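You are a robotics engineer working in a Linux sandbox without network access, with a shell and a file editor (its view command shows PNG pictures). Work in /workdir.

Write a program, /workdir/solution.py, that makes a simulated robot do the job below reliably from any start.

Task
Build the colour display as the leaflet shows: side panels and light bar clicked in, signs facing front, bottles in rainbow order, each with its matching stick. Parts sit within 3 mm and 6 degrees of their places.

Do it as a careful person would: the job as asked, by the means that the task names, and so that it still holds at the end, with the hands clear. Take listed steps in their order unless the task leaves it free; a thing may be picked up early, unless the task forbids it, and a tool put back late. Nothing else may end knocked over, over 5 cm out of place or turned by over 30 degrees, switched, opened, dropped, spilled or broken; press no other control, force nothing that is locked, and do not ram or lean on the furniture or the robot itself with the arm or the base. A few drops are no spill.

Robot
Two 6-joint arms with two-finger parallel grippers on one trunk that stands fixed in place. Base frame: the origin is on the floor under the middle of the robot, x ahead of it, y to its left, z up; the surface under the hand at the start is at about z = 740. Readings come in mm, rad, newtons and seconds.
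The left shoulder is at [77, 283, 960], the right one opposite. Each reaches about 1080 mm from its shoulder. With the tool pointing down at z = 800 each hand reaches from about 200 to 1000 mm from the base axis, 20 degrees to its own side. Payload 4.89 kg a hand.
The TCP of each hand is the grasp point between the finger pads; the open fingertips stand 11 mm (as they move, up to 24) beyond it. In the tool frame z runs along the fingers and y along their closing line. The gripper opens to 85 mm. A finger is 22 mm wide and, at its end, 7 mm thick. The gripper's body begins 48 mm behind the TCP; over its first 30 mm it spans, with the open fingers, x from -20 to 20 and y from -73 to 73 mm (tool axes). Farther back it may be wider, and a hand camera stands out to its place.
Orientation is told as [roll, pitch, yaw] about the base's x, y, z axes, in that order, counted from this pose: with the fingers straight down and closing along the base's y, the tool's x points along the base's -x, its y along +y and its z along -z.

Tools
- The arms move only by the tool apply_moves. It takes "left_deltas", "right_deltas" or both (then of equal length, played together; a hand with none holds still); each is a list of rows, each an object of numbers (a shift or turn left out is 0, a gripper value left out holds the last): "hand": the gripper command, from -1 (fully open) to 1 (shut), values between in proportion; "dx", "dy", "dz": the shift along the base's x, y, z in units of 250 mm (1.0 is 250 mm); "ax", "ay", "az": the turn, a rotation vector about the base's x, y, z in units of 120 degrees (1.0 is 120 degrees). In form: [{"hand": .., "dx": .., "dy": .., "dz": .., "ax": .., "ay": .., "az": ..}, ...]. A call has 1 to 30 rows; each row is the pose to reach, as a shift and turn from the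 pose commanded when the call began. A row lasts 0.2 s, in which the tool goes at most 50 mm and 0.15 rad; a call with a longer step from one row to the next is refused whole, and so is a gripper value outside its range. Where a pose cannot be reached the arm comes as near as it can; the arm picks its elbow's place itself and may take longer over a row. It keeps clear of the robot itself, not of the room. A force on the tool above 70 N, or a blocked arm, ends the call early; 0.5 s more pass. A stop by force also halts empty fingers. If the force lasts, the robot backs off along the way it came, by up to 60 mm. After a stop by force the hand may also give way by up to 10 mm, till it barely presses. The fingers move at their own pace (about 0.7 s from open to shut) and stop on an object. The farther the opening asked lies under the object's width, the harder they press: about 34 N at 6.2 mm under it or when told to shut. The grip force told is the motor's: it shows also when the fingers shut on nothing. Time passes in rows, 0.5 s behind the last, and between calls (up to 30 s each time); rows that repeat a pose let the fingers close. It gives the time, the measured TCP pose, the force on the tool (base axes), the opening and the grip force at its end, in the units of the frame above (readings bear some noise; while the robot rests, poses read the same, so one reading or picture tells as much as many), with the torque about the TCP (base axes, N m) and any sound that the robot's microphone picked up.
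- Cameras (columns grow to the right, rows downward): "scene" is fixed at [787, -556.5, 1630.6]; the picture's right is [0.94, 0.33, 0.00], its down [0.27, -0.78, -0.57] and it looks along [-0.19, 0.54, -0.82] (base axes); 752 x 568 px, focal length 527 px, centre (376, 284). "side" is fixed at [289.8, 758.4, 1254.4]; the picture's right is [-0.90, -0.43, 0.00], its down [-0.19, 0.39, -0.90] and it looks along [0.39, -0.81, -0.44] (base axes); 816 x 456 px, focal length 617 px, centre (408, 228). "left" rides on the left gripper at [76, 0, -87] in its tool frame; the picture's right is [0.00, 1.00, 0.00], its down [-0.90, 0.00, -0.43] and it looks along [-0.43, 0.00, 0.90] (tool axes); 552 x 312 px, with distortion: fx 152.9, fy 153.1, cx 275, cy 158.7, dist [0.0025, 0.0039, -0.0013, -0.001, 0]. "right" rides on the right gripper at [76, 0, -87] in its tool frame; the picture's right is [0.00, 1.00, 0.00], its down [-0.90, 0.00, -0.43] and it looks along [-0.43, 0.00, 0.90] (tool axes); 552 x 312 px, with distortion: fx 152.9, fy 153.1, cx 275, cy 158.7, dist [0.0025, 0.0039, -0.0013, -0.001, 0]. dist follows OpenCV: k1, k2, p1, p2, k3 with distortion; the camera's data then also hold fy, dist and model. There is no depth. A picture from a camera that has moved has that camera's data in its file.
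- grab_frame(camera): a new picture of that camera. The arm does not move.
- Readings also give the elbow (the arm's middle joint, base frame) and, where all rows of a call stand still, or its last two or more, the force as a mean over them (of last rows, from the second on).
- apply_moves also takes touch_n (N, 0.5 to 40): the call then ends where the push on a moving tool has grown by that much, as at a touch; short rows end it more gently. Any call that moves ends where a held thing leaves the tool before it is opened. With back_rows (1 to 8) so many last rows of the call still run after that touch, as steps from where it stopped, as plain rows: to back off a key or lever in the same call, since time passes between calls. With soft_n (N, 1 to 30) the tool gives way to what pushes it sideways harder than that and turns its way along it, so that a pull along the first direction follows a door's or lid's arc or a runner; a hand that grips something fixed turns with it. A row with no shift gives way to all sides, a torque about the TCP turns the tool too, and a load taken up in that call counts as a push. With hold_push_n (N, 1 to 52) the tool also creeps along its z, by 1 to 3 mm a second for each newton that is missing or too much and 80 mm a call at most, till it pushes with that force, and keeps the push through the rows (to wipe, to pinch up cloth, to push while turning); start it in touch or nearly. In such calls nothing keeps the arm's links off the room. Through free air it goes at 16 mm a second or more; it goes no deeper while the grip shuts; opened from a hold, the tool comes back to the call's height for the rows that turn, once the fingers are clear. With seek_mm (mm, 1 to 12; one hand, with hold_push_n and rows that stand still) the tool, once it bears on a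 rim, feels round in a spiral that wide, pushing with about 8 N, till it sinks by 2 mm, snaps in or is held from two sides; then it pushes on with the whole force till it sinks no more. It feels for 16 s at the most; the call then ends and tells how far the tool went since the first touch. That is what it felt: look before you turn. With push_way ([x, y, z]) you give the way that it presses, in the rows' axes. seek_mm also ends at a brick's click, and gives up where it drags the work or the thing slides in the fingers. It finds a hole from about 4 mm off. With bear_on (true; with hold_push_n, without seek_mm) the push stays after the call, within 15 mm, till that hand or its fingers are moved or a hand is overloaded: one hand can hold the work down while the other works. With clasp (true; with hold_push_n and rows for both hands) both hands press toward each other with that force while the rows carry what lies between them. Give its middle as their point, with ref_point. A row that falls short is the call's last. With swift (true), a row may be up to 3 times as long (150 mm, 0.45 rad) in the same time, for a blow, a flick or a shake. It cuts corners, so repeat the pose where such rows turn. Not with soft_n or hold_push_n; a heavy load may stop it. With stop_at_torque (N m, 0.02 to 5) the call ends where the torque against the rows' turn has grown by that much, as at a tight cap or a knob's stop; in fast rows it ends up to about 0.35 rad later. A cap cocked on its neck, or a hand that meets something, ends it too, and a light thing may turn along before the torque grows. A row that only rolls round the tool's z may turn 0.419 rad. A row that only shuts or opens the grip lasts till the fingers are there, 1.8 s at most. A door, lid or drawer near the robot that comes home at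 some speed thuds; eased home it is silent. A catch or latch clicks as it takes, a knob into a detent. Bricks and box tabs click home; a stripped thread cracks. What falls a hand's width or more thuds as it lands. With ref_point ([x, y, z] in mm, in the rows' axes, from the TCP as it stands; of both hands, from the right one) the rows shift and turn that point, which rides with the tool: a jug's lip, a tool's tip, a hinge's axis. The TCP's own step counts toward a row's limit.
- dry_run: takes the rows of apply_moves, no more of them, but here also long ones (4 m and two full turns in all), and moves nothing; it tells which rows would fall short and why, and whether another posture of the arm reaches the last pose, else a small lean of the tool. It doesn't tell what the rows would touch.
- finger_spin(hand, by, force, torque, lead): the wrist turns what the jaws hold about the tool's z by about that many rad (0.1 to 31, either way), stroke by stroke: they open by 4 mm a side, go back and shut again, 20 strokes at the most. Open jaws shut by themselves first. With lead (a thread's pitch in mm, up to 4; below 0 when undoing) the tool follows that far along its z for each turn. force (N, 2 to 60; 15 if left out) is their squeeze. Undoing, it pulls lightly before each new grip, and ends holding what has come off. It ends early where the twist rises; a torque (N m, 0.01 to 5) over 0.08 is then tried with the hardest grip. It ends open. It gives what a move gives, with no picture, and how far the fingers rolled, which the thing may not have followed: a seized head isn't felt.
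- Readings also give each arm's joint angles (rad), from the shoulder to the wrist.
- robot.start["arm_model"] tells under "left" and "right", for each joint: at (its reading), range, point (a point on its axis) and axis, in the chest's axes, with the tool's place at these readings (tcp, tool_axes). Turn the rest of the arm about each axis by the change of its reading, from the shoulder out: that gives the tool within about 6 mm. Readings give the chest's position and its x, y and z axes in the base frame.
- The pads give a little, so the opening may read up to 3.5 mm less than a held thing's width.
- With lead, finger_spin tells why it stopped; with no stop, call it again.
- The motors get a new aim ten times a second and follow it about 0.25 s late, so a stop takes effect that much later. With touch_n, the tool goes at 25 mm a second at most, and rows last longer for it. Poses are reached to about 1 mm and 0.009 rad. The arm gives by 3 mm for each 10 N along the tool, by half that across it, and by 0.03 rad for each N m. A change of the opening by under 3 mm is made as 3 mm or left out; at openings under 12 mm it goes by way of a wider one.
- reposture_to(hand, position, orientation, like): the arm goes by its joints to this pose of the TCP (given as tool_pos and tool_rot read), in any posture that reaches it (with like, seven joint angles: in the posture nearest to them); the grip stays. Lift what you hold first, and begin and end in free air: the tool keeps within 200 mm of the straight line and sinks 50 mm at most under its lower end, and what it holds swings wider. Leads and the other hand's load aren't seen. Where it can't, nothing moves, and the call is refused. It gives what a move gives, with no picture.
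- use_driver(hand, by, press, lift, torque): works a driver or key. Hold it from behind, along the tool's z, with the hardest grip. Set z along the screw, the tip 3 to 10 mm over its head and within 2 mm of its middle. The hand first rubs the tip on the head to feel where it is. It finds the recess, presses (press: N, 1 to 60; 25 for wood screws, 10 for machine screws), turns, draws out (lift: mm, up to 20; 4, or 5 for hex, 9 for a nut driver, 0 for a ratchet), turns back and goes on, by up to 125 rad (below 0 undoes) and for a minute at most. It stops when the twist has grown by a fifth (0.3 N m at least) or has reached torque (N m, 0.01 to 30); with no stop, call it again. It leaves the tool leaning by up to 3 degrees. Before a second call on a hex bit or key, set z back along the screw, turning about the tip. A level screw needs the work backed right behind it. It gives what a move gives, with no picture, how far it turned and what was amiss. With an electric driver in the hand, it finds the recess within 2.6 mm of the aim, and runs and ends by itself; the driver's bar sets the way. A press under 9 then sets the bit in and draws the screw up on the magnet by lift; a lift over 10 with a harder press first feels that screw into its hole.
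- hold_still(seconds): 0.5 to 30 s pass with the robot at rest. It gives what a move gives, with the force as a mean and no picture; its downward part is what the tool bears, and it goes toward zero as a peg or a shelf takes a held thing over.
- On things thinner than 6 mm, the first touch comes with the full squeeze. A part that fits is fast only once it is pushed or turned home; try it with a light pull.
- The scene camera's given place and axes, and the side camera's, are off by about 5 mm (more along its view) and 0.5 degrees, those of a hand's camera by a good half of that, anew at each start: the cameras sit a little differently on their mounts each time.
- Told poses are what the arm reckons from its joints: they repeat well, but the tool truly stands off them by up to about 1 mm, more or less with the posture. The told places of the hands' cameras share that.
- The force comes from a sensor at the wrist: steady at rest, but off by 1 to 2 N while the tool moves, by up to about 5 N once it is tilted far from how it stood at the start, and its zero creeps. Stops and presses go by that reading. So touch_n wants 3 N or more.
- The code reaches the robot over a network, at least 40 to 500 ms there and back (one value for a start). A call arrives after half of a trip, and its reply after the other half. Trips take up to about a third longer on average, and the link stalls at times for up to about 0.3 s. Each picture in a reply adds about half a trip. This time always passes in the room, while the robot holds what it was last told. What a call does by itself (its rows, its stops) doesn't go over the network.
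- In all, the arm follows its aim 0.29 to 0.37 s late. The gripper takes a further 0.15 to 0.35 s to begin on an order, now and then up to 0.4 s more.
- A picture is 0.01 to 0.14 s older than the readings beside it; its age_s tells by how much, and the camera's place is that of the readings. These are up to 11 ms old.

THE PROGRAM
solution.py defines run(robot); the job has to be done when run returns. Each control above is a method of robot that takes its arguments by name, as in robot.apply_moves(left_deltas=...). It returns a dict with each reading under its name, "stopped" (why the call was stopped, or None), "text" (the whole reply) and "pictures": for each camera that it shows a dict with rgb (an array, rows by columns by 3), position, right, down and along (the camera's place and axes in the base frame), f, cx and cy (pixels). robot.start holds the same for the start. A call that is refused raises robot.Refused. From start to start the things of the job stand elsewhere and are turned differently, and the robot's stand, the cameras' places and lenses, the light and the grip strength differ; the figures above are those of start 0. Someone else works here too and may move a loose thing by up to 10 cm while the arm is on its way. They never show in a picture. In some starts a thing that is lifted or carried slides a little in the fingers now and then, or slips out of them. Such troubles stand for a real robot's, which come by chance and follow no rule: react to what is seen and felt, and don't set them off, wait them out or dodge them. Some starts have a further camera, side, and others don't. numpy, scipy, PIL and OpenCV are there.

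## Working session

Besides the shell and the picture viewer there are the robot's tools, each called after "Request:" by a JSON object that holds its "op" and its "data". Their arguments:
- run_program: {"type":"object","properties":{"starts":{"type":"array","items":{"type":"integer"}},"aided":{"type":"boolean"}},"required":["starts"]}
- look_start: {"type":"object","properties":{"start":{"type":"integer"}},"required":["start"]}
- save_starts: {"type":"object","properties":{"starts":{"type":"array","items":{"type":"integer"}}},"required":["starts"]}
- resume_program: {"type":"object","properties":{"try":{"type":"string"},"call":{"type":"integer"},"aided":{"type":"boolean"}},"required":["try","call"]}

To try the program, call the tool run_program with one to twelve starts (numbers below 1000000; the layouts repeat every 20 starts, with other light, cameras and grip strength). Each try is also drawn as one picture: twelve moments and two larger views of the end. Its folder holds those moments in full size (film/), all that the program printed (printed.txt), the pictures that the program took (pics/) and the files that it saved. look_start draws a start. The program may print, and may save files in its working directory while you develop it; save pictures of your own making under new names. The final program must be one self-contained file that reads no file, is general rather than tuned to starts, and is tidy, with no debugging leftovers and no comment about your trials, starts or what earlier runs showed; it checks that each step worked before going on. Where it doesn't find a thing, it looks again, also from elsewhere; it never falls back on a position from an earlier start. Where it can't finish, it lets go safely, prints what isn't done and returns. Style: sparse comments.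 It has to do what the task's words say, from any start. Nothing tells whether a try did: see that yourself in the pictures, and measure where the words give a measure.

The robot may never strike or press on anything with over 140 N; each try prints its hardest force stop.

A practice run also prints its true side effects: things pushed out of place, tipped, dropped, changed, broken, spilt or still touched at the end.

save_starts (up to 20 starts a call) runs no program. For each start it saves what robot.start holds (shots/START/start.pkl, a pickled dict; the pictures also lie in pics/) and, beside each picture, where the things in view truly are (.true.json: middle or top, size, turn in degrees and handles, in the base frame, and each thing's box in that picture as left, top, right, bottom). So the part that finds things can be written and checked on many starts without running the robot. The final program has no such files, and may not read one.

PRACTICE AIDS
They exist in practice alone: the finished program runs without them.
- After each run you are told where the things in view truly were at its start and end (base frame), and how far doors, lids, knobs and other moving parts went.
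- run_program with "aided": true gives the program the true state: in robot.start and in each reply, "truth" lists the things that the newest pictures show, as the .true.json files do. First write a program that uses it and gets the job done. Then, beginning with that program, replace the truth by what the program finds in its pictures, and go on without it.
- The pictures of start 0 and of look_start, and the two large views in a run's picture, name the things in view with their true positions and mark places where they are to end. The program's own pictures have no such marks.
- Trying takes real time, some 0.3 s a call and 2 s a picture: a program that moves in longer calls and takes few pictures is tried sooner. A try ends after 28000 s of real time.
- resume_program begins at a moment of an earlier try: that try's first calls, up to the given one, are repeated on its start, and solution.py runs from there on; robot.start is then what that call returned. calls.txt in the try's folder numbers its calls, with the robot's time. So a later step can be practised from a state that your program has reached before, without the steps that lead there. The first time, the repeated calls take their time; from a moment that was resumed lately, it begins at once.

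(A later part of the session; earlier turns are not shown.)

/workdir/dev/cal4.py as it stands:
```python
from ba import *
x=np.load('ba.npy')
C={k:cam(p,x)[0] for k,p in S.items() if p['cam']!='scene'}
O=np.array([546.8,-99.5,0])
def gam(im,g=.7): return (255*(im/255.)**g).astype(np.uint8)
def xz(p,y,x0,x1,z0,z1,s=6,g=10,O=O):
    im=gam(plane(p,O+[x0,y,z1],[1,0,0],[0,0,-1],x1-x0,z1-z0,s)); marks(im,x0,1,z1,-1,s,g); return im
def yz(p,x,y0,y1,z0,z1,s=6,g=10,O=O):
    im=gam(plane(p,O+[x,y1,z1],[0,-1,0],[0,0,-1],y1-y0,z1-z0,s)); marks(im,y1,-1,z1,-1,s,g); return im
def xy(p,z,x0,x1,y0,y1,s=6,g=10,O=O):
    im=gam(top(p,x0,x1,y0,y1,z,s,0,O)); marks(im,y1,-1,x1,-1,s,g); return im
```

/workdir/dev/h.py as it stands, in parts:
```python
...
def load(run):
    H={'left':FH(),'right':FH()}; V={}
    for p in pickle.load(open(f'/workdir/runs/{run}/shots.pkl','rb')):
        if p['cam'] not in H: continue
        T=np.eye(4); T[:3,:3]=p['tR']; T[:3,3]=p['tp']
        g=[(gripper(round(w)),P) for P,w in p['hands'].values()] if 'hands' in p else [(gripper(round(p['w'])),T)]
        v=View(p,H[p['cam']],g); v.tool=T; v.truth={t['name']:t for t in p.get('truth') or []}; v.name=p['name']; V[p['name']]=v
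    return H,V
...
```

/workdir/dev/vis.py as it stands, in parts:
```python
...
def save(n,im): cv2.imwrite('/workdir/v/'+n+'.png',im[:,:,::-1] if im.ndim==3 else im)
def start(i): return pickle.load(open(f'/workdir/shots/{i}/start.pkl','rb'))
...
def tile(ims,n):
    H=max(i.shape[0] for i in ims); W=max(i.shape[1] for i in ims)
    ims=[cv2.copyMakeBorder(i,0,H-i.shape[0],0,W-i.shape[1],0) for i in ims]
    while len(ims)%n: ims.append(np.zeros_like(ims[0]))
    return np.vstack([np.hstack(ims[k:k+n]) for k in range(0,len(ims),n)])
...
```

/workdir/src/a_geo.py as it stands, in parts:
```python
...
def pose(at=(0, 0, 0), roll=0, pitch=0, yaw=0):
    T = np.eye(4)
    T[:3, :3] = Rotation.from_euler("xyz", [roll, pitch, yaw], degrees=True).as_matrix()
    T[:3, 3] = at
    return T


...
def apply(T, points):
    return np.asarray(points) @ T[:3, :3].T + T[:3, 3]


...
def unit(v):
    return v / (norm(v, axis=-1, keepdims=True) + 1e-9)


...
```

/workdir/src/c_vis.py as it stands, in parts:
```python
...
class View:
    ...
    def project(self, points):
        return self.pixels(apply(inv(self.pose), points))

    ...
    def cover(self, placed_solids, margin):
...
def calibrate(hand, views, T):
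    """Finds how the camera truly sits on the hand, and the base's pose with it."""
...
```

```bash
cd /workdir/dev; cat >> h.py <<'E'
RUNS9=(('009_start13',(647,0)),('009_start2',(697,50)),('009_start9',(697,-150)),('009_start18',(647,-100)))
def cal9(run,b):
    H,V=load(run)
    for s in H: T,sh=calibrate(H[s],[V[s[0]+'c%d'%i] for i in range(5)],pose([*b,749]))
    return H,V,T
BOT=dict(red=(10,210),yellow=(10,265),blue=(10,320),purple=(-55,185),pink=(-55,235),orange=(-55,290),green=(-55,345))
STK=dict(yellow=(-68,-195),pink=(-68,-241),green=(-68,-287),red=(-68,-333),blue=(-18,-218),orange=(-18,-264),purple=(-18,-310))
E
cat > t.py <<'E'
from h import *
ims=[];D={}
for run,b in RUNS9:
    H,V,B=cal9(run,b)
    ims+=[V[k].rgb[::-1,::-1].astype(np.uint8) for k in('lc7','rc2','rc7')]
    P={c+'B':[(*p,z) for z in(15,20,25)] for c,p in BOT.items()}; P.update({c+'S':[(p[0]+2,p[1],z) for z in(60,65,70)] for c,p in STK.items()})
    P.update(panel=[(105+d,y,45) for y in(232,299) for d in(-15,0,15)],header=[(148,-278+d,108) for d in(-80,-70,70,80)],gold=[(93,-278+d,24) for d in range(-80,81,20)],bar=[(43,-278+d,24) for d in range(-80,81,20)],white=[(15,y,16) for y in range(-120,121,30)],mat=[(-90,y,0) for y in(-380,-170,160,380)],wood=[(-170,y,-9) for y in(-300,0,300)],stem=[(p[0]+.5,p[1],35) for p in STK.values()],cap=[(*p,55) for p in BOT.values()])
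    for k,v in V.items():
        if k[1]!='c': continue
        hsv=cv2.cvtColor(cv2.GaussianBlur(v.rgb,(0,0),.6),cv2.COLOR_RGB2HSV); m=v.cover([(s,T) for g,T in v.grippers for s in g.solids],3)
        for n,p in P.items():
            X=apply(B,p); d=unit(v.pose[:3,3]-X[0])
            if (n[-1]=='S' or n in('stem','header','gold')) and abs(d[0])<.3: continue
            if n[-1]=='B' and d[2]>.85: continue
            if norm(v.pose[:3,3]-X[0])>330: continue
            for u,w in v.project(X).round().astype(int):
                if 0<=u<552 and 0<=w<312 and not m[w,u]: D.setdefault(n,[]).append(hsv[w,u])
for n,d in D.items():
    d=np.array(d); h0=np.degrees(np.angle(np.exp(1j*np.radians(d[:,0])).sum())); d[:,0]=(d[:,0]-h0+180)%360-180+h0%360
    q=np.percentile(d,[10,50,90],axis=0); print(n,len(d),q[:,0].round(),q[:,1],q[:,2].round())
save('a',tile(ims,3))
E
python3 t.py
```

```text
cap 174 [216. 319. 388.] [0.03 0.15 0.37] [ 9. 22. 53.]
redB 66 [356. 357. 358.] [0.63 0.77 0.87] [100. 141. 218.]
yellowB 60 [43. 48. 52.] [0.65 0.73 0.79] [119. 166. 229.]
purpleB 46 [266. 271. 275.] [0.4  0.61 0.66] [103. 134. 208.]
pinkB 45 [265. 334. 363.] [0.04 0.16 0.37] [ 47. 126. 201.]
orangeB 12 [307. 357. 375.] [0.08 0.15 0.42] [22. 30. 41.]
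panel 135 [317. 326. 334.] [0.37 0.56 0.81] [ 55.  88. 123.]
white 377 [-150.   19.  145.] [0.   0.03 0.05] [210. 239. 255.]
blueB 24 [225. 226. 228.] [0.62 0.73 0.8 ] [114. 151. 180.]
greenB 12 [127. 130. 133.] [0.57 0.62 0.67] [ 71.  95. 104.]
yellowS 24 [42. 46. 60.] [0.56 0.74 0.77] [122. 173. 255.]
pinkS 12 [311. 334. 339.] [0.28 0.45 0.48] [157. 174. 255.]
greenS 12 [127. 130. 132.] [0.55 0.58 0.61] [ 74.  84. 163.]
stem 48 [-34.  23.  50.] [0.01 0.09 0.13] [139. 166. 253.]
header 6 [329. 331. 332.] [0.71 0.75 0.78] [ 71.  81. 124.]
bar 108 [-15.  41.  58.] [0.   0.14 0.19] [218. 248. 255.]
blueS 24 [225. 226. 227.] [0.76 0.79 0.84] [ 78. 102. 249.]
orangeS 24 [17. 18. 29.] [0.71 0.83 0.88] [128. 143. 254.]
purpleS 24 [267. 273. 276.] [0.63 0.67 0.7 ] [ 71.  75. 216.]
mat 16 [215. 224. 226.] [0.11 0.15 0.19] [ 77. 133. 246.]
redS 9 [354. 355. 356.] [0.82 0.84 0.85] [ 90. 102. 107.]
gold 30 [32. 36. 39.] [0.61 0.73 0.76] [ 76. 100. 224.]
```

View /workdir/v/a.png

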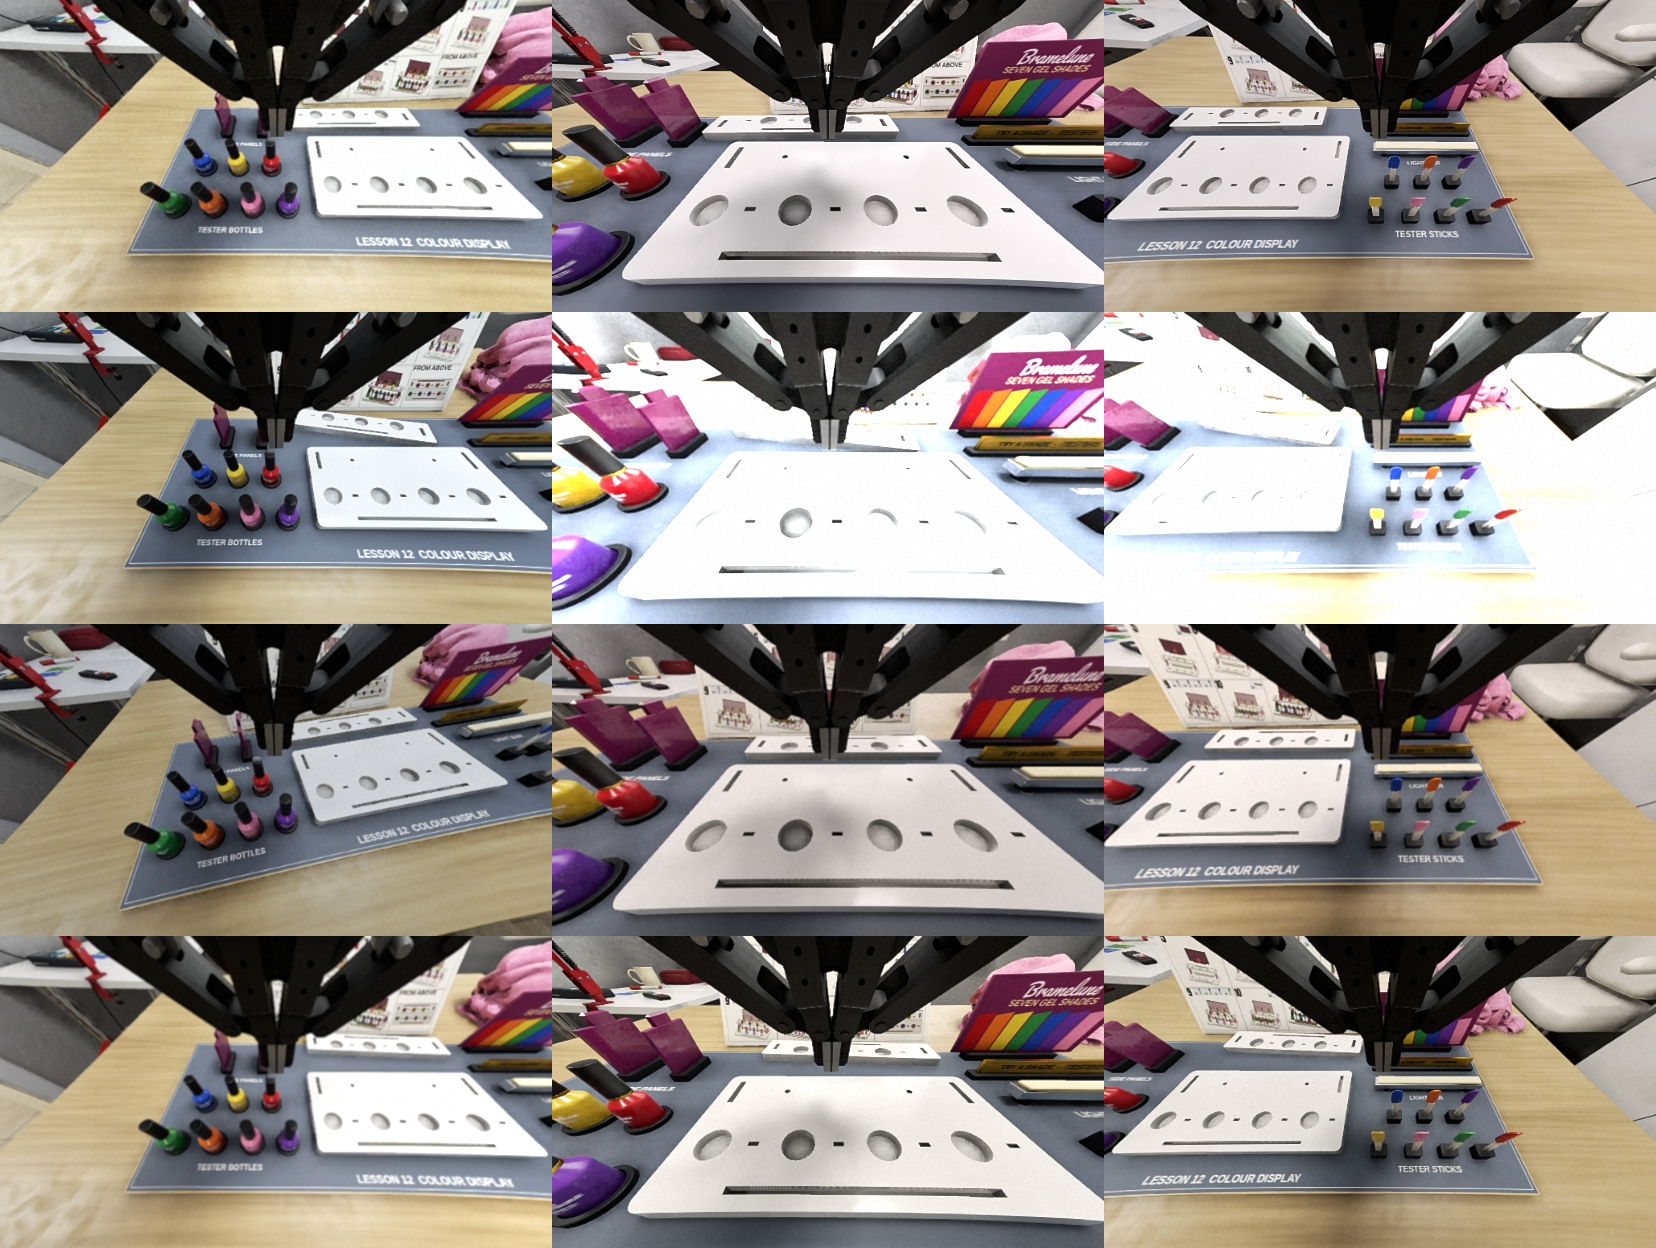

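```bash
cd /workdir/dev; cat > t.py <<'E'
from h import *
from vis import start
for run in ('009_start2','010_start2','010_start0'):
    H,V=load(run)
    for s in H: print(run,s,[int((v.rgb.min(2)>245).mean()*100) for v in V.values() if v.hand is H[s]])
for run in sorted(glob.glob('/workdir/runs/011*')):
    H,V=load(run.split('/')[-1]); print(run[-7:],[int(np.percentile(v.rgb[:150].mean(2),50)) for v in V.values()],end='; ')
save('a',tile([cv2.resize(start(i)['pictures'][c]['rgb'][::-1,::-1],(200,113),interpolation=cv2.INTER_AREA) for i in range(20) for c in('left','right')],8))
for i in range(20): s=start(i); print(i,np.round(s['left_tool_pos']),np.round(s['right_tool_pos']),np.abs(s['left_tool_rot']+s['right_tool_rot']).max(),end='; ')
E
python3 t.py
```

```text
009_start2 left [0, 0, 0, 15, 0, 1, 0, 1, 0, 0, 4, 0, 0, 0, 0, 0, 0]
009_start2 right [48, 34, 42, 55, 53, 45, 51, 54, 65, 45, 44, 33, 45, 29, 46, 29, 39]
010_start2 left [0, 1, 0, 5, 0, 0, 0, 0, 0, 0, 0, 0, 0, 0, 0, 0, 0, 0, 0, 0, 0, 0, 0, 0, 0, 0, 0, 0, 0, 0, 0, 0, 0, 0, 0, 0, 0, 0, 0, 0, 0]
010_start2 right [45, 47, 39, 39, 29, 54, 55, 53, 44, 46, 38, 36, 37, 41, 52, 36, 65, 44, 47, 47, 59, 41, 33, 52, 40, 39, 51, 45, 48, 27, 62, 43, 67, 38, 53, 39, 68, 46, 42, 37, 47]
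010_start0 left [0, 0, 0, 0, 0, 0, 0, 0, 0, 0, 0, 0, 0, 0, 0, 0, 0, 0, 0, 0, 0, 0, 0, 0, 0, 0, 0, 0, 0, 0, 0, 0, 0, 0, 0, 0, 0, 0, 0, 0, 0]
010_start0 right [1, 1, 0, 2, 0, 11, 10, 0, 0, 1, 0, 1, 2, 0, 1, 0, 3, 3, 2, 8, 3, 2, 0, 0, 1, 0, 1, 0, 3, 0, 0, 2, 0, 1, 5, 0, 1, 0, 4, 0, 1]
_start0 [169, 135, 141, 139, 145]; _start1 [132, 118, 133, 133]; start10 [137, 115, 148, 126]; start11 [121, 133, 130, 126]; start12 [129, 122, 133, 134]; start14 [125, 129, 129, 141]; start15 [103, 114, 120, 111]; start16 [125, 128, 120, 132]; _start3 [128, 120, 131, 134]; _start5 [127, 124, 134, 139]; _start7 [112, 131, 131, 127]; _start8 [123, 106, 124, 121]; 0 [ 635.  355. 1070.] [ 534. -170. 1054.] 0.0; 1 [ 574.  214. 1087.] [ 666. -416. 1042.] 0.002; 2 [ 664.  278. 1041.] [ 518. -213. 1090.] 0.0; 3 [ 548.  251. 1030.] [ 537. -296. 1026.] 0.002; 4 [ 635.  103. 1033.] [ 660. -332. 1083.] 0.0; 5 [ 592.  195. 1010.] [ 664. -416. 1021.] 0.0; 6 [ 654.  134. 1019.] [ 522. -365. 1021.] 0.0; 7 [ 521.  208. 1076.] [ 675. -317. 1045.] 0.002; 8 [ 545.  133. 1070.] [ 646. -366. 1030.] 0.002; 9 [ 557.   66. 1094.] [ 619. -490. 1048.] 0.0; 10 [ 541.  147. 1065.] [ 528. -312. 1073.] 0.0; 11 [ 552.   97. 1016.] [ 661. -344. 1056.] 0.002; 12 [ 548.  120. 1079.] [ 506. -346. 1018.] 0.0; 13 [ 502.  249. 1099.] [ 529. -184. 1013.] 0.002; 14 [ 531.  181. 1074.] [ 620. -403. 1045.] 0.0; 15 [ 632.  215. 1075.] [ 666. -252. 1010.] 0.0; 16 [ 603.  166. 1041.] [ 671. -333. 1092.] 0.002; 17 [ 532.  176. 1073.] [ 524. -199. 1057.] 0.005; 18 [ 618.  191. 1084.] [ 529. -270. 1082.] 0.002; 19 [ 703.  268. 1016.] [ 688. -362. 1046.] 0.003; 
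```

View /workdir/v/a.png

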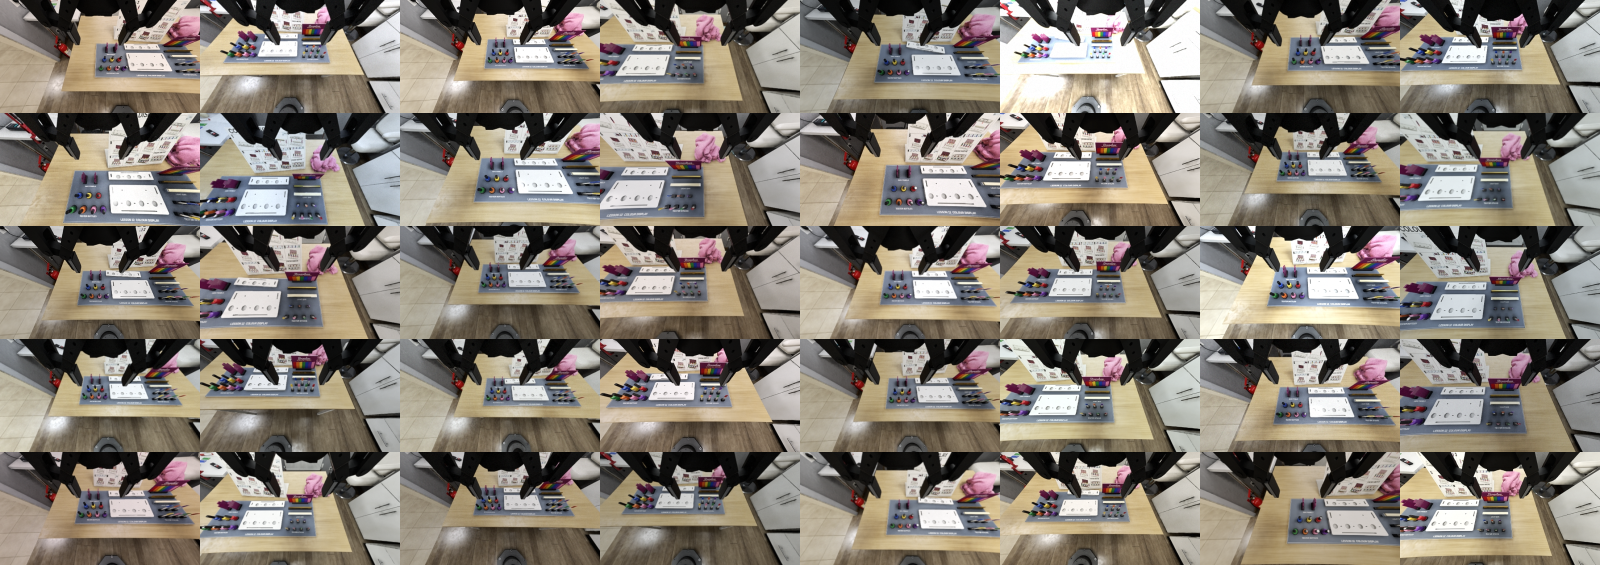

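Request:
{"op": "save_starts", "data": {"starts": [100,101,102,103,104,105,106,107,108,109,110,111,112,113,114,115,116,117,118,119]}}

```text
shots/100: start.pkl, pics/000_scene.true.json, pics/000_right.true.json, pics/000_left.true.json, pics/000_side.true.json
shots/101: start.pkl, pics/000_scene.true.json, pics/000_right.true.json, pics/000_left.true.json, pics/000_side.true.json
shots/102: start.pkl, pics/000_scene.true.json, pics/000_right.true.json, pics/000_left.true.json, pics/000_side.true.json
shots/103: start.pkl, pics/000_scene.true.json, pics/000_right.true.json, pics/000_left.true.json, pics/000_side.true.json
shots/104: start.pkl, pics/000_scene.true.json, pics/000_right.true.json, pics/000_left.true.json, pics/000_side.true.json
shots/105: start.pkl, pics/000_scene.true.json, pics/000_right.true.json, pics/000_left.true.json, pics/000_side.true.json
shots/106: start.pkl, pics/000_scene.true.json, pics/000_right.true.json, pics/000_left.true.json, pics/000_side.true.json
shots/107: start.pkl, pics/000_scene.true.json, pics/000_right.true.json, pics/000_left.true.json, pics/000_side.true.json
shots/108: start.pkl, pics/000_scene.true.json, pics/000_right.true.json, pics/000_left.true.json, pics/000_side.true.json
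shots/109: start.pkl, pics/000_scene.true.json, pics/000_right.true.json, pics/000_left.true.json, pics/000_side.true.json
shots/110: start.pkl, pics/000_scene.true.json, pics/000_right.true.json, pics/000_left.true.json, pics/000_side.true.json
shots/111: start.pkl, pics/000_scene.true.json, pics/000_right.true.json, pics/000_left.true.json, pics/000_side.true.json
shots/112: start.pkl, pics/000_scene.true.json, pics/000_right.true.json, pics/000_left.true.json, pics/000_side.true.json
shots/113: start.pkl, pics/000_scene.true.json, pics/000_right.true.json, pics/000_left.true.json, pics/000_side.true.json
shots/114: start.pkl, pics/000_scene.true.json, pics/000_right.true.json, pics/000_left.true.json, pics/000_side.true.json
shots/115: start.pkl, pics/000_scene.true.json, pics/000_right.true.json, pics/000_left.true.json, pics/000_side.true.json
shots/116: start.pkl, pics/000_scene.true.json, pics/000_right.true.json, pics/000_left.true.json, pics/000_side.true.json
shots/117: start.pkl, pics/000_scene.true.json, pics/000_right.true.json, pics/000_left.true.json, pics/000_side.true.json
shots/118: start.pkl, pics/000_scene.true.json, pics/000_right.true.json, pics/000_left.true.json, pics/000_side.true.json
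shots/119: start.pkl, pics/000_scene.true.json, pics/000_right.true.json, pics/000_left.true.json, pics/000_side.true.json
```

Request:
{"op": "save_starts", "data": {"starts": [120,121,122,123,124,125,126,127,128,129,130,131,132,133,134,135,136,137,138,139]}}

```text
shots/120: start.pkl, pics/000_scene.true.json, pics/000_right.true.json, pics/000_left.true.json, pics/000_side.true.json
shots/121: start.pkl, pics/000_scene.true.json, pics/000_right.true.json, pics/000_left.true.json, pics/000_side.true.json
shots/122: start.pkl, pics/000_scene.true.json, pics/000_right.true.json, pics/000_left.true.json, pics/000_side.true.json
shots/123: start.pkl, pics/000_scene.true.json, pics/000_right.true.json, pics/000_left.true.json, pics/000_side.true.json
shots/124: start.pkl, pics/000_scene.true.json, pics/000_right.true.json, pics/000_left.true.json, pics/000_side.true.json
shots/125: start.pkl, pics/000_scene.true.json, pics/000_right.true.json, pics/000_left.true.json, pics/000_side.true.json
shots/126: start.pkl, pics/000_scene.true.json, pics/000_right.true.json, pics/000_left.true.json, pics/000_side.true.json
shots/127: start.pkl, pics/000_scene.true.json, pics/000_right.true.json, pics/000_left.true.json, pics/000_side.true.json
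shots/128: start.pkl, pics/000_scene.true.json, pics/000_right.true.json, pics/000_left.true.json, pics/000_side.true.json
shots/129: start.pkl, pics/000_scene.true.json, pics/000_right.true.json, pics/000_left.true.json, pics/000_side.true.json
shots/130: start.pkl, pics/000_scene.true.json, pics/000_right.true.json, pics/000_left.true.json, pics/000_side.true.json
shots/131: start.pkl, pics/000_scene.true.json, pics/000_right.true.json, pics/000_left.true.json, pics/000_side.true.json
shots/132: start.pkl, pics/000_scene.true.json, pics/000_right.true.json, pics/000_left.true.json, pics/000_side.true.json
shots/133: start.pkl, pics/000_scene.true.json, pics/000_right.true.json, pics/000_left.true.json, pics/000_side.true.json
shots/134: start.pkl, pics/000_scene.true.json, pics/000_right.true.json, pics/000_left.true.json, pics/000_side.true.json
shots/135: start.pkl, pics/000_scene.true.json, pics/000_right.true.json, pics/000_left.true.json, pics/000_side.true.json
shots/136: start.pkl, pics/000_scene.true.json, pics/000_right.true.json, pics/000_left.true.json, pics/000_side.true.json
shots/137: start.pkl, pics/000_scene.true.json, pics/000_right.true.json, pics/000_left.true.json, pics/000_side.true.json
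shots/138: start.pkl, pics/000_scene.true.json, pics/000_right.true.json, pics/000_left.true.json, pics/000_side.true.json
shots/139: start.pkl, pics/000_scene.true.json, pics/000_right.true.json, pics/000_left.true.json, pics/000_side.true.json
```

```bash
cd /workdir/dev; cat > t.py <<'E'
from h import *
from vis import start,plane
import cal4
a=tile([cv2.resize(start(i)['pictures'][c]['rgb'][::-1,::-1],(160,90),interpolation=cv2.INTER_AREA) for i in range(100,140) for c in('left','right')],10)
b=cal4.yz(cal4.C['rl2'],146,-380,-175,745,875,3,10)
save('a',np.vstack([a,cv2.copyMakeBorder(b,0,0,0,1600-b.shape[1],0)]))
E
python3 t.py
```

```text
(no output)
```

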